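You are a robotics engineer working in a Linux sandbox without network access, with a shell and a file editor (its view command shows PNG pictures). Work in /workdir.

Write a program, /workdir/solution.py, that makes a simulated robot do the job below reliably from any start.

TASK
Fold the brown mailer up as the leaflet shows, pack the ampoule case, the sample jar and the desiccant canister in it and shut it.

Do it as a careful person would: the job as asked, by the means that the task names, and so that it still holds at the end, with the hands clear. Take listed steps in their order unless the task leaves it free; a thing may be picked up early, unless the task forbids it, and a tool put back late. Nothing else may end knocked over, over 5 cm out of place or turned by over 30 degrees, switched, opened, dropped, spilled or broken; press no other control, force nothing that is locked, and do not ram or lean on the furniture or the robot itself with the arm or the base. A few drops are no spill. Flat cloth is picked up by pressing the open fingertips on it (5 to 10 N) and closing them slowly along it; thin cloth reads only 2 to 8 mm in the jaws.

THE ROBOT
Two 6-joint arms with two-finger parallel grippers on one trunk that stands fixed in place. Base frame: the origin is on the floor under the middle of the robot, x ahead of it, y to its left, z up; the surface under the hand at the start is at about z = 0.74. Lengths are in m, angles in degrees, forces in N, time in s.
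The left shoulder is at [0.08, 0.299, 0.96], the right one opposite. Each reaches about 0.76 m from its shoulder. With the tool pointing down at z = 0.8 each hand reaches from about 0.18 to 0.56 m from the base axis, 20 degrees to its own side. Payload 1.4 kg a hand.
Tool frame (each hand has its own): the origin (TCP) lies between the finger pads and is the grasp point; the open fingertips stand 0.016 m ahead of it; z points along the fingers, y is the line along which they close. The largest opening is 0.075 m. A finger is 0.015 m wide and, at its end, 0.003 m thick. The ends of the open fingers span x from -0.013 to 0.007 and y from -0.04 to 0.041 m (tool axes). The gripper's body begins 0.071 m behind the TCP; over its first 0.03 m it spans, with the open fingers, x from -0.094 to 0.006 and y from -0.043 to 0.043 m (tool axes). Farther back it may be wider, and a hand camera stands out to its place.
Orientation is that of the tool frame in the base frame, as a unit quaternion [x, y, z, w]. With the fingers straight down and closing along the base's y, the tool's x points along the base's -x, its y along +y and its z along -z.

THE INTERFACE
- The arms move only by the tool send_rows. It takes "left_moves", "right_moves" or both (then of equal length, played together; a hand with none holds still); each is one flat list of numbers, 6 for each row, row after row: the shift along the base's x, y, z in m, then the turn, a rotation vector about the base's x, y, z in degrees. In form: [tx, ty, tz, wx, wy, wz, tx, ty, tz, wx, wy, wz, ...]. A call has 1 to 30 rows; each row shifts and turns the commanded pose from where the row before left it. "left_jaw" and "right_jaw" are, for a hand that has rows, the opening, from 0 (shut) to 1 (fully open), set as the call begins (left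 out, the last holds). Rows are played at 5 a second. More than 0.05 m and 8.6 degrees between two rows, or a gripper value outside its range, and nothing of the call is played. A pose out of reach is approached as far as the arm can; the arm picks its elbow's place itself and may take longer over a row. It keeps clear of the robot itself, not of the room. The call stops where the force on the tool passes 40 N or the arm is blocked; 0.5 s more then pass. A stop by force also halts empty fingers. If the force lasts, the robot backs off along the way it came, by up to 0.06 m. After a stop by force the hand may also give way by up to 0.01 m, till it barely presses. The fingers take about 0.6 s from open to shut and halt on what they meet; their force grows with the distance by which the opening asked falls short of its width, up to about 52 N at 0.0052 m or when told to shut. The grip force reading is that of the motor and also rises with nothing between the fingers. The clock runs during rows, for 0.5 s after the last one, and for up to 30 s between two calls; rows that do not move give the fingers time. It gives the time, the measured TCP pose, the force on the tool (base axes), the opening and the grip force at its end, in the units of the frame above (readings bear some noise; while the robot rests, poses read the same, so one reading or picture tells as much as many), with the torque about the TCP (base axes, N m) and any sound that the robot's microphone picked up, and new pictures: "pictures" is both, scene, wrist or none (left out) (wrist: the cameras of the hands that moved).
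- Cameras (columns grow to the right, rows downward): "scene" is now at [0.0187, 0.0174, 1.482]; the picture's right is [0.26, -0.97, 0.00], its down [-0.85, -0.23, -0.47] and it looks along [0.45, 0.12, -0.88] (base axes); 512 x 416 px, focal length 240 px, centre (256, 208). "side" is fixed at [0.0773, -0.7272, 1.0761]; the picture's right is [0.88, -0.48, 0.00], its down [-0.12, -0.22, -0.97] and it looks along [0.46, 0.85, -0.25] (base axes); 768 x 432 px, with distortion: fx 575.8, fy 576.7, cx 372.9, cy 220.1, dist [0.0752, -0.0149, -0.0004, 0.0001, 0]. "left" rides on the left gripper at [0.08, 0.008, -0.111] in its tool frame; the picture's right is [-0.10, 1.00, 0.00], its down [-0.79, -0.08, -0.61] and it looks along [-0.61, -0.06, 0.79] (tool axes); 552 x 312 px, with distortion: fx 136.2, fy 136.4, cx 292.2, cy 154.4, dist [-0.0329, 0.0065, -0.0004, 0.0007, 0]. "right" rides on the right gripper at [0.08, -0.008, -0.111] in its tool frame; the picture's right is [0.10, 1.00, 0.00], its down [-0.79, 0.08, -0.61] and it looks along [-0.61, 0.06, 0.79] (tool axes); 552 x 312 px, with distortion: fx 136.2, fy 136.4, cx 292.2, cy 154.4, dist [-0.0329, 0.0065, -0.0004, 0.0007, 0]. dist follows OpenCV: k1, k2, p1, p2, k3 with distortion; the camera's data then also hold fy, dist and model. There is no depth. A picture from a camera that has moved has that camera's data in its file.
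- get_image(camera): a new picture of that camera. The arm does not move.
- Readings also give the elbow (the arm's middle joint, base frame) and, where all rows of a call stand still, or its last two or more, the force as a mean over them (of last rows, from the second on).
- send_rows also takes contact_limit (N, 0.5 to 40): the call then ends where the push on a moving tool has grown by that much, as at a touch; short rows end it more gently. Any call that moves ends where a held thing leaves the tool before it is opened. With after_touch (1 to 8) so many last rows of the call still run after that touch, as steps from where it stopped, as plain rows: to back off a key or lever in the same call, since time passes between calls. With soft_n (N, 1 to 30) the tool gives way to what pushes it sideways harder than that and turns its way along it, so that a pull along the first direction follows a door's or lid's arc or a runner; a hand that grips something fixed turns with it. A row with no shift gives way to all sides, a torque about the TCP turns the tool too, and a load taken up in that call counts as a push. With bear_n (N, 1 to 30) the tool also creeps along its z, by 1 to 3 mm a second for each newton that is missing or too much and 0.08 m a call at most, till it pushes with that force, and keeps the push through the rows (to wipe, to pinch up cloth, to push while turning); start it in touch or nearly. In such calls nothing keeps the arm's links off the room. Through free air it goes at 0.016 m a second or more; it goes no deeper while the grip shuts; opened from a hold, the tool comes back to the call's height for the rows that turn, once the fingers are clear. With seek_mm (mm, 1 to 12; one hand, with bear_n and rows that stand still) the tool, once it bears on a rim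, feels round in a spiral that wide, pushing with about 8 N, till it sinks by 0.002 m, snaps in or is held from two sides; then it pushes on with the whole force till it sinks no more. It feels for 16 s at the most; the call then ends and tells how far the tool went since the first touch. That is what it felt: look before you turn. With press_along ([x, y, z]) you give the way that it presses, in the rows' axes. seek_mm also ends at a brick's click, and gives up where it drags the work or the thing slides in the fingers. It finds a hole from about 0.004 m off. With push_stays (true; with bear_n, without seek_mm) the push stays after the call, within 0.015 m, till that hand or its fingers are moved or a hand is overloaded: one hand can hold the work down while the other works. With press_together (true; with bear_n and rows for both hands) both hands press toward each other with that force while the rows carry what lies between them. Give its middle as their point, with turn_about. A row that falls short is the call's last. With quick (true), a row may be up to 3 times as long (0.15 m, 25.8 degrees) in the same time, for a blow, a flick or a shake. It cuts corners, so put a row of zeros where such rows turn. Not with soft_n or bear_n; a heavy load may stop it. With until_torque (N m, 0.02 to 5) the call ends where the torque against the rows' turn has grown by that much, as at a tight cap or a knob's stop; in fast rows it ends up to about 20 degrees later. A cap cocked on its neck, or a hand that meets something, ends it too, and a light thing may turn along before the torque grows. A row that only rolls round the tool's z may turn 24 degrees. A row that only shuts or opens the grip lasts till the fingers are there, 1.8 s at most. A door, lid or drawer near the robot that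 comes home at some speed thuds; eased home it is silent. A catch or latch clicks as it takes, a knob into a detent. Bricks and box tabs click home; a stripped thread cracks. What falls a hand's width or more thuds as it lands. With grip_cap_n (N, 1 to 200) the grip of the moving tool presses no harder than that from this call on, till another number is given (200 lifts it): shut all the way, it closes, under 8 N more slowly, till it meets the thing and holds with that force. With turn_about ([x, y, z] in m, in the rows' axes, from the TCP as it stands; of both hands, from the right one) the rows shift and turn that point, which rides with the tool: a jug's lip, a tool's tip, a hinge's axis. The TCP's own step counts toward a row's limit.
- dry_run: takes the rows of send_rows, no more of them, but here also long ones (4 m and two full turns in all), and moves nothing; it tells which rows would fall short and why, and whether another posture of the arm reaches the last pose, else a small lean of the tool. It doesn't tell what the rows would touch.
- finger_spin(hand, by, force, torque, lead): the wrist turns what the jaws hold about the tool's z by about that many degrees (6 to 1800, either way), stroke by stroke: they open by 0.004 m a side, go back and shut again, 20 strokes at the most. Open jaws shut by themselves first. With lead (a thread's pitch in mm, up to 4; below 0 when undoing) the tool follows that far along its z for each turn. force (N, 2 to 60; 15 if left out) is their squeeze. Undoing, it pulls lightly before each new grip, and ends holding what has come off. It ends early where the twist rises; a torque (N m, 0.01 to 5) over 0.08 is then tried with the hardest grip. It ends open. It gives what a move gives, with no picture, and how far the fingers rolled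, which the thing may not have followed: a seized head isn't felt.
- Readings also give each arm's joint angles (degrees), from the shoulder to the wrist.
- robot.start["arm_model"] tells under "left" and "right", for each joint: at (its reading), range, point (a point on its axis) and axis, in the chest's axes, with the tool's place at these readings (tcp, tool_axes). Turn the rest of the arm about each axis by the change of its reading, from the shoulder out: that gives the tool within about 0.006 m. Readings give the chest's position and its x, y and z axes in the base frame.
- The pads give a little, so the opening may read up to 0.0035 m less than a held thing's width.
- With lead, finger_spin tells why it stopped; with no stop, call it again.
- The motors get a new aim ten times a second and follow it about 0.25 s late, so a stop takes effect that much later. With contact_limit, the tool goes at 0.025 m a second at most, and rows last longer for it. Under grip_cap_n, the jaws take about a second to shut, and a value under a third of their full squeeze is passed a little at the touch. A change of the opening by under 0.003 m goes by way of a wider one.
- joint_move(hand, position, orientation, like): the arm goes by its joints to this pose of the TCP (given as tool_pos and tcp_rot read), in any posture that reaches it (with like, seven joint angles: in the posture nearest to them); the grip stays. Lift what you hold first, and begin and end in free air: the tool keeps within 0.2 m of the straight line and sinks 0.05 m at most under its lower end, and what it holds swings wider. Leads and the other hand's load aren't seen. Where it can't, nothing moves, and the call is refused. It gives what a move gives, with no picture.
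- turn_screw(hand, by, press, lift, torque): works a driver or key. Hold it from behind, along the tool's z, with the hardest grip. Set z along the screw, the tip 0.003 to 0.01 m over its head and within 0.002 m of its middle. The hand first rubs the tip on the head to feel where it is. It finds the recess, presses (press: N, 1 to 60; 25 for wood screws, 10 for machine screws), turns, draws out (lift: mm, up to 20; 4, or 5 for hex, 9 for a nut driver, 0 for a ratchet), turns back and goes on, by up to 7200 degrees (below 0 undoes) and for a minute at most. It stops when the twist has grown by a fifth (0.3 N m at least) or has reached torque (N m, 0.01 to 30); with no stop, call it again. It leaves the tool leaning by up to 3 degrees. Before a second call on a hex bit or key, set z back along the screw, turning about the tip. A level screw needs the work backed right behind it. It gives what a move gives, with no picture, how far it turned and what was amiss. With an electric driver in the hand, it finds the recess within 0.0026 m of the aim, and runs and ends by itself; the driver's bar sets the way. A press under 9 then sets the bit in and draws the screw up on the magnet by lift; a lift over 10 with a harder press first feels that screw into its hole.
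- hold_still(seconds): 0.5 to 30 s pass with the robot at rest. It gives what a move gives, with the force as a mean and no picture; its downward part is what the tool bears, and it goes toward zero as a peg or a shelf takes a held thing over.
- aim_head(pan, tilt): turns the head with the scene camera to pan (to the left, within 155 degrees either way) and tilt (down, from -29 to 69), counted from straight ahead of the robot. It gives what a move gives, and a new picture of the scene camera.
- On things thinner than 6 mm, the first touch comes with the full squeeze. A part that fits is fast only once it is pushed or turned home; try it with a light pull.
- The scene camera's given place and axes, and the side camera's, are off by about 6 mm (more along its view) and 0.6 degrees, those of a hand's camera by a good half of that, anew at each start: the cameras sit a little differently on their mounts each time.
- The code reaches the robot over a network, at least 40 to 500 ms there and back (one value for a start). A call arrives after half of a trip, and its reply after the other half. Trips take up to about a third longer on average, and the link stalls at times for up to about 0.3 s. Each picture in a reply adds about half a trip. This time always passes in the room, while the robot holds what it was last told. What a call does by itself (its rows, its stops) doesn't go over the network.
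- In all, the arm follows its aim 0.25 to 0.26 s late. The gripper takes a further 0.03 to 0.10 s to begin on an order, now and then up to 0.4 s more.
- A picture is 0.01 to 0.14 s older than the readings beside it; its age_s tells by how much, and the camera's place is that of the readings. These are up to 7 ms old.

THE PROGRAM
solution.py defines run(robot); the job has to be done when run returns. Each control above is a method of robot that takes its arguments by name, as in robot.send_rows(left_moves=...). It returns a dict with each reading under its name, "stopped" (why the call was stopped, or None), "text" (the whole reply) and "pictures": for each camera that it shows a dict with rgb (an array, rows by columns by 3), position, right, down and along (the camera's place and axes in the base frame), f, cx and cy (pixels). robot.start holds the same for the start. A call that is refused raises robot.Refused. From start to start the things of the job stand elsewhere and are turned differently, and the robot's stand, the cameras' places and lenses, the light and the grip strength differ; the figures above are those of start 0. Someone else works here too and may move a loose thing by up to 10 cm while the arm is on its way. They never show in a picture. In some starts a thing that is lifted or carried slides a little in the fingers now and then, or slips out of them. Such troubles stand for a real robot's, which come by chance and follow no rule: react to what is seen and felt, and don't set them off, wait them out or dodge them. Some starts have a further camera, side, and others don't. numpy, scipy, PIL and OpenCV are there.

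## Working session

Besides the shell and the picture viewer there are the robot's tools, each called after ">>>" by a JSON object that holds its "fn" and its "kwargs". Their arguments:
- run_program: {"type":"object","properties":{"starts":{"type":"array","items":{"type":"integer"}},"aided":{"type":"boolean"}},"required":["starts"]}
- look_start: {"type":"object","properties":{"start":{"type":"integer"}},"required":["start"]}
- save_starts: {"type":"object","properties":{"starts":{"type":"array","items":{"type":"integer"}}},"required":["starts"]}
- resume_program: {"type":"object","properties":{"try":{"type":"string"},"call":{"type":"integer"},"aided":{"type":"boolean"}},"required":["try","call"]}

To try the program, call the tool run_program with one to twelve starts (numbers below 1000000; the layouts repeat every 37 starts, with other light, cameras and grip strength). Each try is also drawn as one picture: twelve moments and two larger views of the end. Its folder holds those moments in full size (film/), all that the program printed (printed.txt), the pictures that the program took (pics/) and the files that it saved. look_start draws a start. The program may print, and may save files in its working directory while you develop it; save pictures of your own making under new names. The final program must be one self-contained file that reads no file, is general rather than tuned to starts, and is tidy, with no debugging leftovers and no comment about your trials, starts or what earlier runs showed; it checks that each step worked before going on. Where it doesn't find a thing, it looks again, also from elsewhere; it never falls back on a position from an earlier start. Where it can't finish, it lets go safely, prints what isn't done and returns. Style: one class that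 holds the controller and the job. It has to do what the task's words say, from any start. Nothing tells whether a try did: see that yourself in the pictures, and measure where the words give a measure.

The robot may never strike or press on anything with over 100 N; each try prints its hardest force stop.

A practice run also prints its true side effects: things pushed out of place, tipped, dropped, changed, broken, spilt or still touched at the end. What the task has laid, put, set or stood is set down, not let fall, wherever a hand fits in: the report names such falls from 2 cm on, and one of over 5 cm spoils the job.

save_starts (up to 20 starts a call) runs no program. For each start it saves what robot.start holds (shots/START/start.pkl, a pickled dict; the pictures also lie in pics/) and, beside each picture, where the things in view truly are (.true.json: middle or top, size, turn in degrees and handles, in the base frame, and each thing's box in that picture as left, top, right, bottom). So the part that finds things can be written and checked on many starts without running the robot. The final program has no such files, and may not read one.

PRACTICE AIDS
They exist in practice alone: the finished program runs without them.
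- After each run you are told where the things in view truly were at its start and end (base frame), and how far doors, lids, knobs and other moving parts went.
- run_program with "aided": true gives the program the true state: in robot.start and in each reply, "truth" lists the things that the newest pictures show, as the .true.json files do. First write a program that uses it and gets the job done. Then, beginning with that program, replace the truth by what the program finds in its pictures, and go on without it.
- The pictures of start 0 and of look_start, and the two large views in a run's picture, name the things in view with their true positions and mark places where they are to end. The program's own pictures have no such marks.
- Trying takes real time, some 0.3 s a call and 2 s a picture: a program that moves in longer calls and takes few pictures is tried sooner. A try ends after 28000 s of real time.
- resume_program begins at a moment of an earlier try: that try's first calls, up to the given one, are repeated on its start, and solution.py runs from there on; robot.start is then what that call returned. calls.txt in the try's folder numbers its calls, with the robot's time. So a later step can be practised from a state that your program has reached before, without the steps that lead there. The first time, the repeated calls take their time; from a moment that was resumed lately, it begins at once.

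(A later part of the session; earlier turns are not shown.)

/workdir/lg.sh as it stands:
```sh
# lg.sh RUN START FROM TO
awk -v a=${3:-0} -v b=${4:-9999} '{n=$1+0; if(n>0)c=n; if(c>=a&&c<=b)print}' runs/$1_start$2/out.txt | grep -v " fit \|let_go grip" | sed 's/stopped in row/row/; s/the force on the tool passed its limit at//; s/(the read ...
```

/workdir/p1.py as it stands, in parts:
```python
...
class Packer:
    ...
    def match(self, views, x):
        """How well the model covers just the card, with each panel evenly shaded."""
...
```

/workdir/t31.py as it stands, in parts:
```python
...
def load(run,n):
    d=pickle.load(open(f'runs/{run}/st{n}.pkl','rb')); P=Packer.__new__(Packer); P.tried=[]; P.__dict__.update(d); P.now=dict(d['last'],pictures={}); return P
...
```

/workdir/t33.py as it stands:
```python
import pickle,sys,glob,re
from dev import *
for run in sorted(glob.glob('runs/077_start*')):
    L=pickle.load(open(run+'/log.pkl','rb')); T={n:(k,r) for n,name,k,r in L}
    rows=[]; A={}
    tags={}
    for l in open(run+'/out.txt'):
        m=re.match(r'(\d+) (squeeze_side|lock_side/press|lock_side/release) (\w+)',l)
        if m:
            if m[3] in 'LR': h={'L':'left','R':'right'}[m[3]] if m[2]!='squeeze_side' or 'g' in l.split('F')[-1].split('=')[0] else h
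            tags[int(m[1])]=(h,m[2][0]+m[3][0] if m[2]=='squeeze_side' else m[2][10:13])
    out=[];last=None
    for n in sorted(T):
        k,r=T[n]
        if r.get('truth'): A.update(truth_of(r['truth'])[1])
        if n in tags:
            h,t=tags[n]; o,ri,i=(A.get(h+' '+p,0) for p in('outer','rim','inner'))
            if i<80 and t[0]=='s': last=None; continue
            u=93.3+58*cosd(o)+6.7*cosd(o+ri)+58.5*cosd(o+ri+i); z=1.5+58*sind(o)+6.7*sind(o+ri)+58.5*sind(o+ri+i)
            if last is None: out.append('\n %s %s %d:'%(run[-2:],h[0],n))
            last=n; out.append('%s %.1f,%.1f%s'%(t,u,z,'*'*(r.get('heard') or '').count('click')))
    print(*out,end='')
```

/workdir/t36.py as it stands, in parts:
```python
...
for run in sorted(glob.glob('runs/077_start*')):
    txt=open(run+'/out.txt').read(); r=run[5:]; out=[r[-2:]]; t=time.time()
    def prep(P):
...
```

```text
truly, parts that move: brown mailer front wall turns from 90 (shut) to 0 (open) degrees: -0 at the start, -0 to 160.6 on the way, 89.9 at the end; brown mailer left front ear turns from 90 (shut) to 0 (open) degrees: -0 at the start, -77.2 to 161.6 on the way, 89.5 at the end; brown mailer right inner wall turns from 90 (shut) to 0 (open) degrees: 0 at the start, 0 to 110.8 on the way, 92.5 at the end; brown mailer right wall top turns from 90 (shut) to 0 (open) degrees: 0 at the start, 0 to 99.2 on the way, 86.7 at the end; brown mailer right back ear turns from 90 (shut) to 0 (open) degrees: 0 at the start, -72.7 to 170.2 on the way, 89.6 at the end; brown mailer right outer wall turns from 90 (shut) to 0 (open) degrees: -0 at the start, -0 to 90.5 on the way, 89.5 at the end; brown mailer right front ear turns from 90 (shut) to 0 (open) degrees: -0 at the start, -77.2 to 150.6 on the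 way, 89.5 at the end; brown mailer left outer wall turns from 90 (shut) to 0 (open) degrees: -0 at the start, -0 to 90.5 on the way, 89.5 at the end
Setback with turning the mailer: the left hand fell short of its aim
The mailer is folded, packed and shut.

start 61: the program ran to its end; ended at 922 s after 383 calls; force stops 0; side effects: none; picture: runs/078_start61/film.png
truly, at the start (base frame, m): brown mailer middle [0.443, 0.049, 0.741], turned -93.0 degrees; ampoule case middle [0.384, -0.234, 0.749], turned 46.0 degrees; brown mailer inside top [0.447, 0.049, 0.743], turned -93.0 degrees; sample jar middle [0.546, 0.314, 0.752], turned -2.0 degrees; desiccant canister middle [0.49, 0.356, 0.748], turned 176.0 degrees; brown mailer right front ear middle [0.355, -0.06, 0.741], turned to -0.0 degrees (shut 90.0, open 0.0); brown mailer left front ear middle [0.368, 0.167, 0.741], turned to -0.0 degrees (shut 90.0, open 0.0); brown mailer front wall middle [0.36, 0.054, 0.741], turned to 0.0 degrees (shut 90.0, open 0.0); brown mailer left wall top middle [0.452, 0.204, 0.741], turned to 0.0 degrees (shut 90.0, open 0.0); brown mailer left inner wall middle [0.453, 0.236, 0.741], turned to 0.0 degrees (shut 90.0, open 0.0); brown mailer left outer wall middle [0.45, 0.171, 0.741], turned to -0.0 degrees (shut 90.0, open 0.0); brown mailer right outer wall middle [0.436, -0.073, 0.741], turned to -0.0 degrees (shut 90.0, open 0.0); brown mailer right wall top middle [0.434, -0.105, 0.741], turned to 0.0 degrees (shut 90.0, open 0.0); brown mailer right inner wall middle [0.432, -0.137, 0.741], turned to 0.0 degrees (shut 90.0, open 0.0); brown mailer left back ear middle [0.531, 0.158, 0.741], turned to 0.0 degrees (shut 90.0, open 0.0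); brown mailer right back ear middle [0.518, -0.069, 0.741], turned to 0.0 degrees (shut 90.0, open 0.0)
truly, at the end (base frame, m): brown mailer middle [0.432, 0.058, 0.741], turned -89.0 degrees; ampoule case middle [0.436, 0.019, 0.752], turned 1.0 degrees; brown mailer inside top [0.436, 0.058, 0.743], turned -89.0 degrees; sample jar middle [0.449, 0.097, 0.755], turned -2.0 degrees; desiccant canister middle [0.413, 0.066, 0.751], turned 169.0 degrees; brown mailer left wall top middle [0.431, 0.148, 0.8], turned to 81.1 degrees (shut 90.0, open 0.0); brown mailer left front ear middle [0.401, 0.147, 0.769], turned to 89.5 degrees (shut 90.0, open 0.0); brown mailer left outer wall middle [0.431, 0.151, 0.771], turned to 89.6 degrees (shut 90.0, open 0.0); brown mailer left inner wall middle [0.431, 0.144, 0.772], turned to 98.1 degrees (shut 90.0, open 0.0); brown mailer left lid wing middle [0.44, 0.137, 0.776], turned to 97.7 degrees (shut 90.0, open 0.0); brown mailer left back ear middle [0.465, 0.148, 0.772], turned to 89.4 degrees (shut 90.0, open 0.0); hose plug middle [0.44, -0.455, 0.747], turned -180.0 degrees; brown mailer lid middle [0.44, 0.058, 0.797], turned to 98.8 degrees (shut 90.0, open 0.0); hose plug middle [0.395, -0.495, 0.747], turned -180.0 degrees; brown mailer front wall middle [0.378, 0.057, 0.77], turned to 89.9 degrees (shut 90.0, open 0.0); brown mailer tuck flap middle [0.385, 0.057, 0.769], turned to 79.8 degrees (shut 90.0, open 0.0)
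truly, parts that move: brown mailer right front ear turns from 90 (shut) to 0 (open) degrees: -0 at the start, -73.3 to 154 on the way, 89.5 at the end; brown mailer left front ear turns from 90 (shut) to 0 (open) degrees: -0 at the start, -73.3 to 158 on the way, 89.5 at the end; brown mailer front wall turns from 90 (shut) to 0 (open) degrees: 0 at the start, 0 to 159.4 on the way, 89.9 at the end; brown mailer left wall top turns from 90 (shut) to 0 (open) degrees: 0 at the start, -0.2 to 99.3 on the way, 81.1 at the end; brown mailer left inner wall turns from 90 (shut) to 0 (open) degrees: 0 at the start, 0 to 110.9 on the way, 98.1 at the end; brown mailer left outer wall turns from 90 (shut) to 0 (open) degrees: -0 at the start, -0 to 90.5 on the way, 89.6 at the end; brown mailer right outer wall turns from 90 (shut) to 0 (open) degrees: -0 at the start, -0 to 90.5 on the way, 89.6 at the end; brown mailer right wall top turns from 90 (shut) to 0 (open) degrees: 0 at the start, 0 to 99.3 on the way, 81.2 at the end
The mailer is folded, packed and shut.
```

```bash
cd /workdir
ls runs | tail -13 | tr '\n' ' '; grep -H "!!\|STOP" runs/078_start*/out.txt | cut -c10-190 | sed 's#/out.txt##; s/stopped in //; s/the force on the tool passed its limit at//; s/(the readings.*//'
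```

```text
077_start51 078_start48 078_start50 078_start52 078_start53 078_start54 078_start55 078_start56 078_start57 078_start58 078_start59 078_start60 078_start61 start48:268 STOP squeeze_side row 7 (left hand):  40 N 
start48:!! The mailer is folded, packed and shut.
start50:84 STOP overfold row 7 (right hand): the arm was blocked; the commanded pose is now the measured one
start50:!! The mailer is folded, packed and shut.
start52:!! The mailer is folded, packed and shut.
start53:41 STOP drag row 24 (right hand):  40 N 
start53:!! Setback with laying out the blank: row 24 (right hand):  40 N 
start53:!! The mailer is folded, packed and shut.
start54:!! The mailer is folded, packed and shut.
start55:172 STOP square_ear/pinch row 1 (left hand):  40 N 
start55:!! Setback with the right side: row 1 (left hand):  40 N 
start55:!! Setback with packing the desiccant canister: the desiccant canister has moved
start55:!! The mailer is folded, packed and shut.
start56:86 STOP overfold row 7 (right hand): the arm was blocked; the commanded pose is now the measured one
start56:87 STOP overfold row 4 (right hand): the arm was blocked; the commanded pose is now the measured one
start56:!! Setback with the front wall: row 4 (right hand): the arm was blocked; the commanded pose is now the measured one
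start56:!! The mailer is folded, packed and shut.
start57:163 STOP square_ear/pinch row 1 (left hand):  40 N 
start57:!! Setback with the right side: row 1 (left hand):  40 N 
start57:418 STOP tuck_in row 3 (right hand): the held thing left the tool; the commanded pose is now the measured one
start57:!! The mailer is folded, packed and shut.
start58:242 STOP lock_side/press row 5 (right hand):  40 N 
start58:!! The mailer is folded, packed and shut.
start59:50 STOP drag row 5 (left hand):  40 N 
start59:!! Setback with packing the desiccant canister: the desiccant canister has moved
start59:!! The mailer is folded, packed and shut.
start60:!! Setback with turning the mailer: the left hand fell short of its aim
start60:!! The mailer is folded, packed and shut.
start61:!! The mailer is folded, packed and shut.
```

View /workdir/runs/078_start57/film.png

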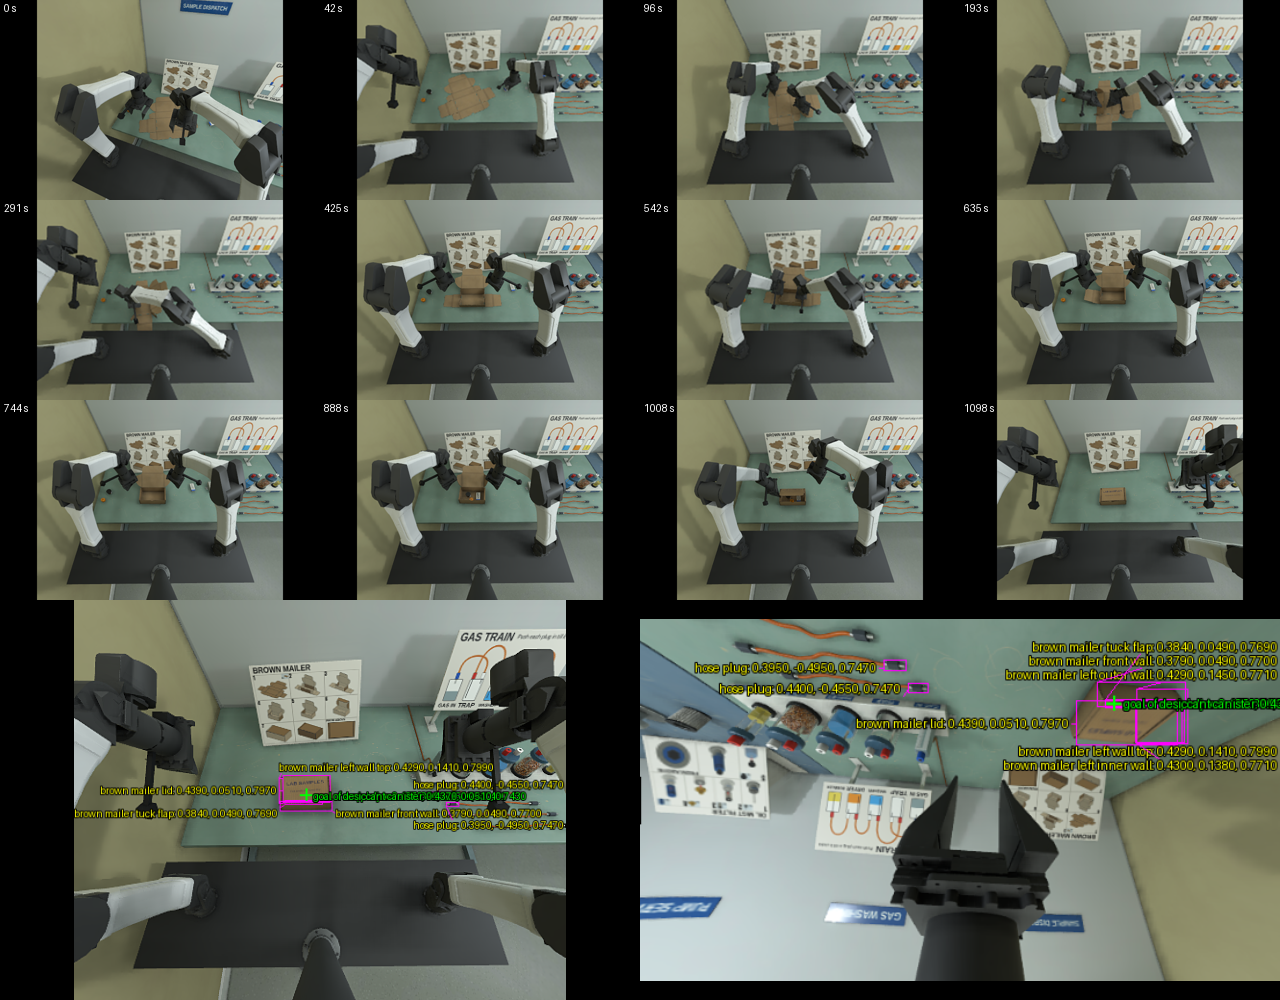

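```bash
cd /workdir; cat > cnt.py <<'E'
import sys,glob,re,collections
for f in sorted(glob.glob('runs/%s_start*/out.txt'%sys.argv[1])):
    c=collections.Counter(re.match(r'-- (.*) call',l)[1] for l in open(f) if l.startswith('-- '))
    base={'the front wall':2,'shutting the lid':2}
    print(f[14:-8],'; '.join('%s x%d'%(k,v) for k,v in c.items() if v>base.get(k,1)))
E
python cnt.py 078; F='s/ jar=[^ ]*//; s/ can=[^ ]*//; s/ cas=[^ ]*//'; echo; W=170 sh lg.sh 078 56 76 95 | sed "$F"; echo;  W=170 sh lg.sh 078 55 163 176 | sed "$F"; echo; W=170 sh lg.sh 078 53 36 47 | sed "$F"; echo;  W=170 sh lg.sh 078 59 46 55 | sed "$F"
```

```text
48 laying out the blank x2; locking the right side x2; packing the desiccant canister x2; packing the sample jar x2
50 laying out the blank x4; turning the mailer x2; locking the left side x3
52 laying out the blank x3
53 laying out the blank x6; packing the sample jar x2
54 laying out the blank x2; turning the mailer x2; the right ears x2; packing the ampoule case x2
55 laying out the blank x2; turning the mailer x2; the right side x2; packing the desiccant canister x2
56 laying out the blank x3; turning the mailer x2
57 laying out the blank x3; turning the mailer x2; the right side x2; locking the right side x2; packing the desiccant canister x2
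58 laying out the blank x4
59 laying out the blank x5; packing the desiccant canister x3
60 laying out the blank x3; turning the mailer x3; packing the sample jar x2; the right wing x2
61 laying out the blank x3; turning the mailer x2

76 fold_front L 31,-99,10 e1,0,-2 F0,0,0 front=21
77 overfold/bend L 31,-89,30 e1,6,1 F0,0,4 front=43
78 overfold/bend L 31,-79,38 e1,-5,-8 F0,4,3 front=59 M=397,166,177/0
79 overfold/bend L 31,-65,44 e1,-4,-6 F0,5,2 front=79
80 overfold/bend L 31,-45,44 e1,-1,-5 F-1,4,1 front=106
81 overfold/bend L 31,-26,34 e1,-3,-5 F-1,3,-1 front=133
82 overfold L 31,-23,31 e1,-6,-5 F-1,9,-7 front=140 Lfe=-8 Rfe=-8
83 overfold L 31,-11,27 e1,2,-4 F1,11,-18 front=149 Lfe=-32 Rbe=1 Rfe=-32 Rout=1 M=396,158,176/0
86 STOP overfold row 7 (right hand): the arm was blocked
87 STOP overfold row 4 (right hand): the arm was blocked
87 overfold R 39,4,6 e9,-12,1 F0,0,0 front=96 Lfe=-43 Rfe=-43 M=396,158,177/0
87 overfold L 30,-73,44 e0,-1,0 F0,0,0 
!! Setback with the front wall: row 4 (right hand): the arm was blocked
88 let_go L 30,-73,44 e0,0,0 F0,0,0 M=396,157,177/0
91 let_go R 38,5,4 e-1,-1,0 F0,0,1 
93 let_go/release R 37,50,21 e0,10,-12 F0,-2,3 
94 look_at/stand_by L 9,-135,130 e0,1,0 F0,0,0 R -21,332,119 e-1,9,-11 F5,0,11 

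164 square_ear R 90,-33,32 e0,0,-1 F0,-1,1 g34 
165 square_ear/pinch grip 1.8 M=428,53,-89/0
166 square_ear R 90,-26,26 e0,0,-2 F0,-1,-1 g2 front=93 Rfe=90
167 square_ear R 89,-28,28 e-1,0,-1 F0,0,1 g2 front=90 Rfe=89
168 leave_ear grip 24.2 
171 square_ear R 91,35,37 e1,1,0 F0,0,0 g34 
172 STOP square_ear/pinch row 1 (left hand):  40 N 
172 square_ear/pinch grip 2.1 Rbe=89 M=429,53,-90/0
!! Setback with the right side: row 1 (left hand):  40 N 
173 let_go L -40,0,8 e-1,-1,0 F0,0,0 
175 let_go/release L -44,-4,47 e-5,-5,-6 F2,1,-1 
176 let_go R 89,34,36 e0,0,0 F0,0,0 g2 

36 drag L -253,111,5 e-1,0,1 F-1,-2,-7 R -111,-203,4 e24,-1,-2 F-6,0,0 
37 drag L 104,176,49 e-1,-2,-1 F0,0,-1 R -194,24,49 e-2,1,-1 F0,1,1 
38 SEARCH 455,115,85
38 SEE 458,113,83 err -2,-2,0 s:279/280/285 l:207/209/291 r:179/182/291 2.7s 
-- laying out the blank call 38 t=120 cpu=31
40 drag L 122,-1,4 e0,-1,1 F0,0,-6 R -99,177,5 e1,2,0 F0,0,-4 back=1 lid=-2 Rout=-1 Rrim=1
41 STOP drag row 24 (right hand):  40 N 
41 drag L 109,111,4 e60,-44,0 F0,0,0 R -141,-19,1 e-42,68,-4 F0,0,0 back=0 lid=0 Rout=0 M=462,156,136/0
!! Setback with laying out the blank: row 24 (right hand):  40 N 
42 let_go L 109,111,4 e0,0,0 F0,0,0 
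45 let_go R -141,-19,1 e0,0,0 F0,0,0 

46 drag L 134,52,3 e-5,-2,0 F1,3,-6 R -81,-36,7 e4,0,1 F2,-3,-6 M=438,99,156/0
47 drag L 68,-80,48 e-1,0,0 F0,0,0 R -111,86,45 e1,4,-6 F1,0,2 
48 SEARCH 430,105,158
48 SEE 433,103,157 err -5,4,1 s:280/283/288 l:193/203/281 r:142/146/282 2.8s 
-- laying out the blank call 48 t=152 cpu=31
50 STOP drag row 5 (left hand):  40 N 
51 drag L 0,-81,3 e0,-1,0 F0,0,-5 R -50,239,4 e0,1,1 F0,0,-5 Lfe=1 Rfe=1
51 drag L 0,-81,3 e0,-1,0 F0,0,-5 R -50,239,4 e0,1,1 F0,0,-5 
52 drag L 36,-66,4 e-7,0,1 F4,1,-4 R -120,210,5 e9,4,2 F-4,-2,-7 M=427,99,171/0
53 drag L 45,-63,3 e2,3,0 F4,0,-5 R -132,203,6 e-3,-3,2 F-4,-2,-6 M=423,99,173/0
54 drag L -3,-81,46 e1,-1,-2 F0,0,1 R -44,235,47 e1,-3,-2 F0,1,0 
```

```bash
cd /workdir; F='s/ jar=[^ ]*//; s/ can=[^ ]*//; s/ cas=[^ ]*//'; grep -h PLACES runs/078_start5[03689]/out.txt; W=150 sh lg.sh 078 53 22 66 | sed "$F" | grep "drag\|SEE\|SEARCH" | cut -c1-130; echo; W=150 sh lg.sh 078 50 76 88 | sed "$F" | tail -9;  W=150 sh lg.sh 078 56 72 75 | sed "$F"; W=150 sh lg.sh 078 56 94 97 | sed "$F"; ls runs/078_start56/film | tr '\n' ' '
```

```text
PLACES [408 120 172] [422  55 -90]
PLACES [432 180 180] [422  55 -90]
PLACES [408 160 172] [422  55 -90]
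PLACES [396 120 180] [422  55 -90]
PLACES [420 100 180] [428  55 -90]
29 SEE 554,218,33 err -4,-1,0 s:281/285/287 l:230/233/284 r:178/181/278 1.7s 
31 drag L 102,176,5 e2,1,1 F1,0,-6 R -186,2,4 e-1,2,-1 F0,0,-5 
33 drag L -254,112,5 e-3,1,1 F-2,-2,-6 R -198,-192,2 e-64,10,-4 F14,-1,-13 M=457,106,80/0
34 drag L -253,111,5 e-2,0,1 F-2,-2,-7 R -78,-212,37 e57,-10,31 F1,0,-2 M=460,115,83/0
35 drag L -253,111,5 e-2,0,1 F-1,-2,-7 R -112,-203,3 e23,-1,-2 F-3,0,0 
36 drag L -253,111,5 e-1,0,1 F-1,-2,-7 R -111,-203,4 e24,-1,-2 F-6,0,0 
37 drag L 104,176,49 e-1,-2,-1 F0,0,-1 R -194,24,49 e-2,1,-1 F0,1,1 
38 SEARCH 455,115,85
38 SEE 458,113,83 err -2,-2,0 s:279/280/285 l:207/209/291 r:179/182/291 2.7s 
40 drag L 122,-1,4 e0,-1,1 F0,0,-6 R -99,177,5 e1,2,0 F0,0,-4 back=1 lid=-2 Rout=-1 Rrim=1
41 STOP drag row 24 (right hand):  40 N 
41 drag L 109,111,4 e60,-44,0 F0,0,0 R -141,-19,1 e-42,68,-4 F0,0,0 back=0 lid=0 Rout=0 M=462,156,136/0
53 SEARCH 460,155,136
53 SEE 459,155,136 err -3,-1,0 s:278/284/286 l:218/219/286 r:214/223/287 2.3s 
55 drag L 0,-79,5 e0,1,1 F0,0,-5 R -50,239,1 e0,1,-2 F0,0,-3 
56 drag L 85,-55,4 e-7,1,1 F3,1,-6 R -147,171,0 e18,34,-4 F-5,-7,-8 M=417,179,152/0
57 drag L 94,-54,4 e2,2,1 F3,1,-6 R -190,103,10 e-25,-34,6 F0,-1,-1 M=413,181,152/0
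58 drag L 94,-54,4 e2,2,1 F3,1,-6 R -177,118,2 e-12,-19,-3 F1,2,-1 
59 drag L 94,-54,4 e2,2,1 F3,1,-6 R -177,117,2 e-12,-19,-2 F3,4,-1 
60 drag L -3,-75,48 e0,4,0 F0,-1,-1 R -28,248,48 e-1,6,-2 F0,-1,0 
61 SEARCH 405,180,153
61 SEE 409,180,152 err -4,-1,0 s:278/279/286 l:222/229/286 r:135/141/280 1.7s 
63 drag L -1,-80,4 e-1,0,1 F0,0,-5 R 1,245,3 e1,0,-2 F0,0,-4 
64 drag L 9,-81,4 e-8,0,1 F4,1,-5 R -132,211,3 e3,5,-1 F-3,-2,-6 M=430,177,169/0
65 drag L 17,-80,4 e0,1,1 F4,1,-5 R -133,210,3 e2,4,0 F-3,-2,-6 M=426,178,170/0
66 drag L -1,-79,47 e0,3,-1 F0,-1,0 R -2,241,48 e1,-2,0 F0,0,-1 

79 overfold/bend L 34,-29,33 e4,-4,-8 F-1,5,-1 front=129
80 overfold L 33,-24,29 e3,-8,-7 F-1,9,-7 front=139 Lfe=-8 Rfe=-8
81 overfold L 34,-14,25 e4,-1,-6 F0,12,-18 front=147 Lfe=-26 Rfe=-26 Rout=1 M=404,116,168/0
84 STOP overfold row 7 (right hand): the arm was blocked
85 overfold R 37,10,3 e7,-6,-2 F-1,2,-21 front=96 Lfe=-43 Rfe=-43
86 overfold L 31,-71,44 e1,1,0 F0,0,0 
86 overfold L 31,-71,44 e1,1,0 F0,0,0 
87 fold_front L 30,-85,78 e0,0,-2 F0,0,0 
88 fold_front/release R 39,49,10 e9,12,-16 F-1,-1,2 
72 crease_front/release L 30,-72,35 e0,0,1 F1,0,-3 back=-1 front=17 Lout=0 lid=11 Rout=0 M=397,165,177/0
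73 SEE 400,164,176 err 3,-1,-1 front=18(17) Lfe=1(0) Rfe=-1(0) lid=12(11) back=-0 s:256/258/284 l:179/184/284 r:149/151/272 3.4s 
-- the front wall call 73 t=207 cpu=40
75 fold_front/press R 31,16,8 e1,0,3 F0,-1,-21 back=0
94 look_at/stand_by L 9,-135,130 e0,1,0 F0,0,0 R -21,332,119 e-1,9,-11 F5,0,11 
96 settle l 0,0,0 r 0,1,0 
00_0s.png 01_43s.png 02_97s.png 03_151s.png 04_239s.png 05_344s.png 06_498s.png 07_597s.png 08_708s.png 09_825s.png 10_931s.png 11_1045s.png 
```

```bash
cd /workdir; sed -i 's/077_start/078_start/' t33.py; python t33.py | sed 's/ sg \([0-9.,]*\) sg / /g' | cut -c1-260
```

```text
 48 r 215: 87.1,3.3 sR 87.1,3.4 sR 87.1,3.4 sg 87.1,3.4 sR 87.1,3.4 sR 87.1,3.4 sg 83.6,3.5 pre 83.5,3.4 rel 83.4,3.5 sR 83.4,3.5 sR 83.4,3.5 sR 83.4,3.5 sR 83.4,3.5 87.0,3.1 sR 87.1,3.0 sR 87.1,3.0 sg 87.1,3.0 sR 87.1,3.0 sR 87.1,3.0 sg 85.9,2.7 pre 85.9,2.1*
 48 l 265: 87.1,3.1 sg 87.1,3.1 sR 87.0,1.6 sL 87.0,1.6 sL 87.0,1.6 sg 85.9,1.6
 50 r 244: 87.1,3.3 sR 87.0,3.1 sR 87.2,3.0 sg 87.2,3.0 sR 87.1,3.0 sR 87.1,3.0 sg 85.9,2.5 pre 87.0,0.4** rel 87.0,0.4 
 50 l 274: 87.1,3.4 sL 87.1,3.3 sL 87.2,3.3 sg 87.2,3.3 sL 87.1,3.3 sL 87.2,3.3 sg 85.6,3.4 pre 85.5,3.3 rel 85.5,3.4 sL 85.3,3.4 sL 85.3,3.4 87.1,3.4 sL 87.1,3.3 sL 87.1,3.3 sg 87.1,3.3 sL 87.1,3.3 sL 87.1,3.3 sg 85.7,3.4 pre 85.6,3.3 rel 85.5,3.4 sL 85.4,3.4
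 52 r 231: 87.1,3.3 sR 87.1,3.1 sR 87.2,2.9 sg 87.2,2.9 sR 87.1,2.9 sR 87.2,2.9 sg 85.9,2.5 pre 85.9,2.0** 
 52 l 259: 87.0,3.3 sL 87.1,1.8** sL 87.1,1.8 sg 85.9,1.9
 53 r 246: 87.1,3.4 sR 87.1,1.9** sR 87.1,1.9 sg 85.8,1.9 
 53 l 270: 87.1,3.3 sL 87.1,2.1** sL 87.1,2.0 sg 86.0,2.1
 54 r 227: 87.1,2.9 sg 87.1,2.9 sR 87.2,2.9 sR 87.1,2.9 sg 87.1,2.9 sR 87.1,2.9 sR 87.2,2.9 sg 85.8,2.5 pre 85.9,1.8** rel 87.0,0.4 
 54 l 258: 87.0,3.4 sL 87.2,2.0** sL 87.1,2.0 sg 85.8,2.0
 55 r 245: 87.1,3.3 sR 87.2,2.0** sR 87.1,2.0 sg 85.9,2.1 
 55 l 268: 87.1,3.3 sL 87.0,2.1** sL 87.1,2.1 sg 85.9,2.1
 56 r 246: 87.1,3.3 sR 87.2,3.1 sR 87.1,3.1 sg 87.1,3.1 sR 87.1,3.1 sR 87.1,3.1 sg 85.9,2.6 pre 87.0,0.9** 
 56 l 276: 87.1,3.3 sL 87.1,3.1 sL 87.1,3.0 sg 87.1,3.0 sL 87.1,3.0 sL 87.1,3.0 sg 85.9,2.6 pre 87.1,1.2** rel 87.0,1.3
 57 r 236: 87.1,3.4 sR 87.2,3.3 sR 87.2,3.3 sg 87.2,3.3 sR 87.1,3.2 sR 87.1,3.2 sg 85.5,3.4 pre 85.5,3.3 rel 85.4,3.4 sR 85.3,3.4 sR 85.3,3.4 87.0,3.4 sR 87.1,3.3 sR 87.1,3.2 sg 87.1,3.2 sR 87.2,3.2 sR 87.1,3.2 sg 85.9,2.7 pre 85.9,2.2** rel 85.9,2.2 
 57 l 284: 87.0,3.3 sg 87.1,3.3 sL 87.0,1.5** sL 87.0,1.5 sg 86.8,1.5
 58 r 231: 87.1,3.3 sR 87.1,3.0 sR 87.1,3.0 sg 87.1,3.0 sR 87.1,3.0 sR 87.1,3.0 sg 85.8,2.5 pre 85.8,2.2 
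 58 l 267: 87.1,3.2 sL 87.1,2.0** sL 87.1,2.0 sg 86.0,2.1
 59 r 237: 87.1,3.3 sg 87.1,3.3 sR 87.1,3.0 sR 87.1,2.9 sg 87.1,2.9 sR 87.2,2.8 sR 87.2,2.8 sg 85.9,2.6 pre 85.9,2.2** 
 59 l 266: 87.1,3.4 sg 87.1,3.4 sL 87.2,3.1 sL 87.1,3.0 sg 87.1,3.0 sL 87.1,3.0 sL 87.2,2.9 sg 85.9,2.6 pre 87.0,1.7**
 60 r 233: 87.0,3.3 sR 87.1,3.2 sR 87.1,3.1 sg 87.0,3.1 sR 87.1,3.0 sR 87.1,3.0 sg 85.9,2.6 pre 87.1,1.4** rel 87.0,1.4 
 60 l 262: 87.1,3.3 sL 87.1,2.0** sL 87.1,2.0 sg 85.9,2.0
 61 r 219: 87.1,3.3 sR 87.2,3.2 sR 87.2,3.2 sg 87.2,3.2 sR 87.2,3.2 sR 87.2,3.2 sg 85.9,2.6 pre 85.9,2.0** rel 85.9,2.1 
 61 l 249: 87.0,3.4 sL 87.1,3.2 sL 87.2,3.2 sg 87.2,3.2 sL 87.1,3.2 sL 87.2,3.2 sg 85.9,2.6 pre 85.9,2.2**
```

```bash
cd /workdir; F='s/ jar=[^ ]*//; s/ can=[^ ]*//; s/ cas=[^ ]*//'; W=150 sh lg.sh 078 50 272 285 | sed "$F"; W=150 sh lg.sh 078 53 244 250 | sed "$F"; python - <<'E'
import pickle
for run,a,b in (('50',274,281),('53',246,250),('48',215,222),('57',236,243)):
    L=pickle.load(open(f'runs/078_start{run}/log.pkl','rb'))
    for n,name,k,r in L:
        if a<=n<=b:
            h='left' if 'left_moves' in k else 'right'
            print(run,n,k.get('grip_cap_n'),k.get(h+'_jaw'),'grip %.1f gap %.1f z %.1f'%(r[h+'_finger_force'],r[h+'_finger_gap']*1e3,r[h+'_tool_pos'][2]*1e3-740),r[h+'_force'])
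E
```

```text
272 squeeze_side L -78,0,8 e4,0,1 F-1,1,-2 g36 Linn=53 Lout=89
273 squeeze_side L -78,0,9 e4,0,-1 F-1,0,-1 g36 
274 squeeze_side grip 8.5 Linn=112 Lout=90 Lrim=68
275 squeeze_side grip 8.4 
276 squeeze_side L -90,0,8 e0,0,4 F-3,0,-23 g8 Linn=110 Lrim=70
277 squeeze_side L -88,0,9 e2,0,1 F0,1,-3 g8 
278 squeeze_side grip 8.4 
279 squeeze_side L -90,2,9 e0,2,5 F-3,1,-17 g8 
280 squeeze_side L -88,0,9 e2,0,1 F0,0,-2 g8 
281 squeeze_side grip 29.5 Linn=109 Lrim=69
282 squeeze_side/release L -88,1,77 e2,1,-1 F0,0,1 g30 M=434,54,-89/0
283 leave_floor R 42,-6,95 e0,-2,0 F0,1,0 
285 lock_side/press L -88,-3,63 e2,-3,0 F-1,0,-22 Linn=108 Lrim=70
244 squeeze_side R 80,2,14 e-2,2,3 F0,0,-2 g36 Rinn=52 Rrim=98
245 squeeze_side R 79,2,11 e-2,2,3 F0,0,-1 g36 Rinn=53 Rout=89
246 squeeze_side grip 8.6 Rinn=111 Rout=90 Rrim=69
247 squeeze_side grip 9.1 
248    heard: click, click
248 squeeze_side R 92,2,1 e2,2,-3 F3,-1,-20 g9 Rinn=98 Rrim=82
249 squeeze_side R 90,1,4 e0,1,2 F0,0,-2 g9 
250 squeeze_side grip 30.2 Rinn=97
50 274 26 0.0 grip 40.4 gap 8.5 z 25.3 [4.8, -0.4, -0.7]
50 275 11 0.0 grip 39.8 gap 8.4 z 25.1 [2.3, 0.8, 0.4]
50 276 None None grip 39.6 gap 8.4 z 18.2 [0.9, -4.5, 27.0]
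50 277 None None grip 39.8 gap 8.4 z 24.5 [-2.8, 2.0, 1.9]
50 278 5 0.0 grip 39.5 gap 8.4 z 24.7 [-0.1, 1.0, -0.5]
50 279 None None grip 39.5 gap 8.4 z 20.6 [-0.1, -3.5, 21.8]
50 280 None None grip 39.4 gap 8.4 z 24.9 [1.0, -0.2, 2.3]
50 281 200 0.4 grip 0.1 gap 29.5 z 24.7 [0.8, -0.2, 0.3]
53 246 26 0.0 grip 27.8 gap 8.6 z 28.5 [-0.5, -1.7, 3.8]
53 247 11 0.0 grip 13.2 gap 9.1 z 28.5 [-3.2, -3.0, 3.2]
53 248 None None grip 10.0 gap 9.4 z 14.3 [1.8, 3.7, 24.5]
53 249 None None grip 10.0 gap 9.4 z 22.7 [2.9, 0.9, 2.5]
53 250 200 0.4 grip 0.1 gap 30.2 z 23.2 [0.0, -1.6, 0.1]
48 215 26 0.0 grip 38.2 gap 8.8 z 25.6 [6.1, 4.5, 0.4]
48 216 11 0.0 grip 38.0 gap 8.8 z 25.2 [1.5, 1.4, -0.6]
48 217 None None grip 37.7 gap 8.7 z 16.9 [-0.1, 3.8, 28.3]
48 218 None None grip 37.7 gap 8.7 z 24.5 [-3.1, -2.8, 1.4]
48 219 5 0.0 grip 37.9 gap 8.7 z 24.7 [-1.1, 0.9, 1.2]
48 220 None None grip 38.2 gap 8.7 z 20.0 [0.1, 3.0, 22.0]
48 221 None None grip 37.4 gap 8.7 z 24.6 [-4.1, -3.8, 1.0]
48 222 200 0.4 grip 0.1 gap 29.4 z 24.9 [1.0, 0.8, 0.3]
57 236 26 0.0 grip 34.7 gap 8.8 z 26.2 [-1.7, -0.8, 0.4]
57 237 11 0.0 grip 34.2 gap 8.7 z 25.8 [-0.6, -1.5, 0.5]
57 238 None None grip 33.8 gap 8.7 z 17.5 [-2.3, 4.0, 25.8]
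57 239 None None grip 34.2 gap 8.7 z 25.3 [-1.5, -1.3, 2.3]
57 240 5 0.0 grip 33.9 gap 8.7 z 25.5 [1.0, 0.2, 1.0]
57 241 None None grip 34.0 gap 8.7 z 19.8 [2.5, 4.8, 21.3]
57 242 None None grip 34.1 gap 8.7 z 25.5 [2.8, 0.8, 0.9]
57 243 200 0.4 grip 0.1 gap 29.7 z 25.5 [-2.8, -1.0, -0.5]
```

```bash
cd /workdir; F='s/ jar=[^ ]*//; s/ can=[^ ]*//; s/ cas=[^ ]*//'; grep -h PLACES runs/078_start60/out.txt; sed -n '/stage 4/,/stage 5/p' runs/078_start60/out.txt | sed "$F" | cut -c1-150; sed -n '/-- the right wing/,/stage 8/p' runs/078_start60/out.txt | sed "$F" | cut -c1-130 | head -16; grep -A26 -m1 "the right ears" runs/078_start54/out.txt | sed "$F" | cut -c1-140 | tail -19; grep -h " drag L" runs/07[78]_start*/out.txt | python -c "
import sys,re,numpy as np
v=[max(np.hypot(int(a),int(b)) for a,b in re.findall(r' e(-?\d+),(-?\d+),',l)) for l in sys.stdin]; print(np.histogram(v,[0,6,10,15,20,25,30,40,200])[0])"
```

```text
PLACES [444 -20 164] [446 -35 -90]
== stage 4 call 111 t=349
-- turning the mailer call 111 t=349 cpu=47
114 carry R 61,-53,39 e-1,-2,1 F0,0,0 g30 
115 carry/pinch grip 2.4 front=95 lid=-51
116 carry R 37,100,38 e3,-1,1 F-1,0,-1 g2 back=87 lid=-52 M=444,-37,-91/0
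117 carry grip 29.6 M=444,-37,-90/0
119 SEE 442,-33,-90 err -2,4,0 s:288/298/322 l:218/229/333 r:183/195/331 1.6s 
== stage 5 call 119 t=384
-- the right wing call 342 t=963 cpu=85
344 hold_rim/press L -131,-56,0 e-41,-46,-63 F-1,-2,-10 
346 pinch_wing R 114,104,100 e-1,-1,1 F0,0,1 g48 
347 pinch_wing R 94,99,100 e-8,-4,-2 F0,0,1 g48 lid=-51 Rwin=61 M=455,-26,-86/0
348 pinch_wing R 78,99,105 e-13,-5,0 F1,-1,-1 g48 Rwin=63 M=451,-15,-83/0
349 pinch_wing R 73,103,105 e-12,-4,4 F0,0,0 g48 lid=-50 M=451,-12,-82/0
350 pinch_wing R 63,102,104 e-14,-5,5 F0,0,0 g36 Rwin=61 M=450,-9,-81/0
351 pinch_wing R 59,103,102 e-12,-5,4 F0,0,0 g24 Rwin=59
352 pinch_wing grip 0.0 
353 pinch_wing R 76,93,112 e1,1,-5 F0,-1,0 g75 lid=-46 Rwin=69 M=441,-7,-85/2
354 pinch_wing R 149,89,114 e-1,-2,-3 F0,-1,0 g75 Lwin=101 Rwin=59 M=442,-6,-84/0
355 pinch_wing/release L -95,-11,95 e-5,-1,1 F1,0,-1 Lwin=99 M=464,-36,-87/0
356 SEE 462,-30,-87 err -2,6,0 Lwin=101(99) Rwin=63(59) lid=-48 s:379/407/413 l:169/195/384 r:183/194/393 1.1s 
-- the right wing call 356 t=1000 cpu=86
358 hold_rim/press L -95,-19,55 e-5,-9,-9 F-1,-1,-26 
360 pinch_wing R 113,100,106 e0,0,2 F0,1,2 g48 
98 fold_ear/bend R 84,-23,25 e-1,-3,0 F-1,0,1 front=87 Rfe=104
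99 fold_ear/bend R 66,-31,22 e1,0,-3 F0,-1,2 Rfe=141
100 fold_ear/bend R 65,-34,23 e5,1,-2 F-1,-1,0 front=83 Rfe=144
101 fold_ear/bend R 63,-40,24 e3,-6,-2 F-1,-1,0 front=81 Rfe=154
103 fold_ear R 112,-28,26 e1,-1,0 F0,0,0 Rfe=91
104 fold_ear R 154,-28,45 e2,-1,-1 F0,0,0 
106 fold_ear R 166,115,48 e1,3,3 F0,0,0 
107 fold_ear R 128,73,24 e5,2,-3 F-1,-2,0 back=104 Rbe=-17
108 fold_ear/bend R 130,47,20 e11,9,-6 F-2,-4,2 back=103 Rbe=9 M=423,62,-90/0
109 fold_ear/bend R 123,41,26 e12,14,0 F-7,-5,0 back=104 front=82 Lout=1 Rbe=16 Rout=-2 Rrim=2 M=423,62,-90/1
110 fold_ear/bend R 111,40,34 e6,16,8 F-8,-5,0 back=105 Rbe=21 Rout=-4 Rrim=3
111 fold_ear/bend R 94,43,47 e0,22,20 F-7,-5,1 back=106 Lout=2 M=423,62,-91/1
112 fold_ear/bend R 85,61,45 e14,35,18 F-6,-1,-1 back=96 Lout=1 lid=-42 Rbe=23 Rout=0 Rrim=1 Rwin=1 M=425,64,-89/0
114 fold_ear R 108,39,40 e-3,11,13 F1,-2,-1 Rwin=-1 M=418,60,-94/0
115 fold_ear R 150,24,49 e0,-3,3 F-1,1,0 back=91 Rbe=4
116 leave_floor L -41,-5,96 e1,-1,1 F0,1,-1 back=90 lid=-44 M=419,59,-93/0
117 SEE 413,57,-94 err -6,-2,-1 Rfe=100(91) Rbe=1(4) front=82(82) back=93(90) lid=-52 s:273/281/325 l:168/181/275 r:197/202/301 2.3s 
-- the right ears call 117 t=307 cpu=45
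119 hold_floor L -44,-30,11 e-2,-1,-2 F0,0,1 
[193  73  28  10   9   2   2   7]
```

```bash
cd /workdir; for f in runs/07[78]_start*/out.txt; do echo -n "${f:7:1}_${f:14:2}: "; grep "hold_rim/press" $f | awk '{printf "%s %s | ", $3, $4}'; echo; done | grep "|"; grep -B3 -A8 "!! Setback with turning" runs/078_start60/out.txt | sed 's/ jar=[^ ]*//; s/ can=[^ ]*//; s/ cas=[^ ]*//' | cut -c1-170
```

```text
7_39: R 91,-15,59 | L -90,-16,57 | L -90,-16,58 | 
7_41: R 94,-14,56 | L -90,-17,58 | L -92,-18,56 | 
7_44: R 87,-19,58 | L -91,-13,59 | L -92,-13,59 | 
7_45: R 89,-16,58 | L -88,-15,60 | L -88,-15,60 | 
7_46: R 91,-14,59 | L -90,-15,59 | L -89,-13,59 | 
7_47: R 92,-15,59 | L -91,-17,58 | L -90,-18,59 | 
8_48: R 91,-16,57 | L -88,-16,60 | L -89,-16,61 | 
8_50: R 90,-15,56 | L -88,-18,59 | L -87,-18,59 | 
8_52: R 91,-17,58 | L -87,-13,59 | L -87,-14,59 | 
8_53: R 93,-17,53 | L -92,-13,58 | L -91,-13,58 | 
8_54: R 89,-17,57 | L -88,-16,58 | L -87,-15,58 | 
8_55: R 89,-16,57 | L -87,-16,58 | L -88,-18,58 | 
8_56: R 88,-15,61 | L -87,-15,60 | L -90,-16,61 | 
8_57: R 91,-14,56 | L -88,-14,59 | L -90,-14,59 | 
8_58: R 93,-15,56 | L -90,-13,59 | L -90,-13,59 | 
8_59: R 89,-17,58 | L -85,-14,58 | L -86,-14,57 | 
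8_60: R 88,-15,59 | L -131,-56,0 | L -95,-19,55 | L -90,-13,57 | 
8_61: R 92,-16,59 | L -89,-13,58 | L -92,-14,56 | 
-- turning the mailer call 370 t=1037 cpu=90
371 carry/park R 241,-153,315 e-5,-5,-5 F1,-2,4 g75 
372 carry/fly L -92,4,141 e-30,58,59 F0,0,0 g30 
!! Setback with turning the mailer: the left hand fell short of its aim
373 let_go L -94,1,137 e-1,-2,-4 F0,0,1 g30 
374 let_go grip 29.9 
375 let_go/release L -97,-5,176 e-5,-8,-10 F0,0,1 g30 
376 let_go R 237,-156,311 e-4,-3,-3 F1,-1,2 g75 
377 let_go grip 74.7 
378 straighten/stand_by L -186,-36,126 e-9,-10,-4 F2,3,-1 g30 R 161,-31,125 e-2,-4,-5 F1,-1,3 g75 
379 settle l 0,0,0 
382 SEE 476,-46,-90 err -2,6,0 s:399/423/428 l:80/85/376 r:180/190/387 0.8s 
```

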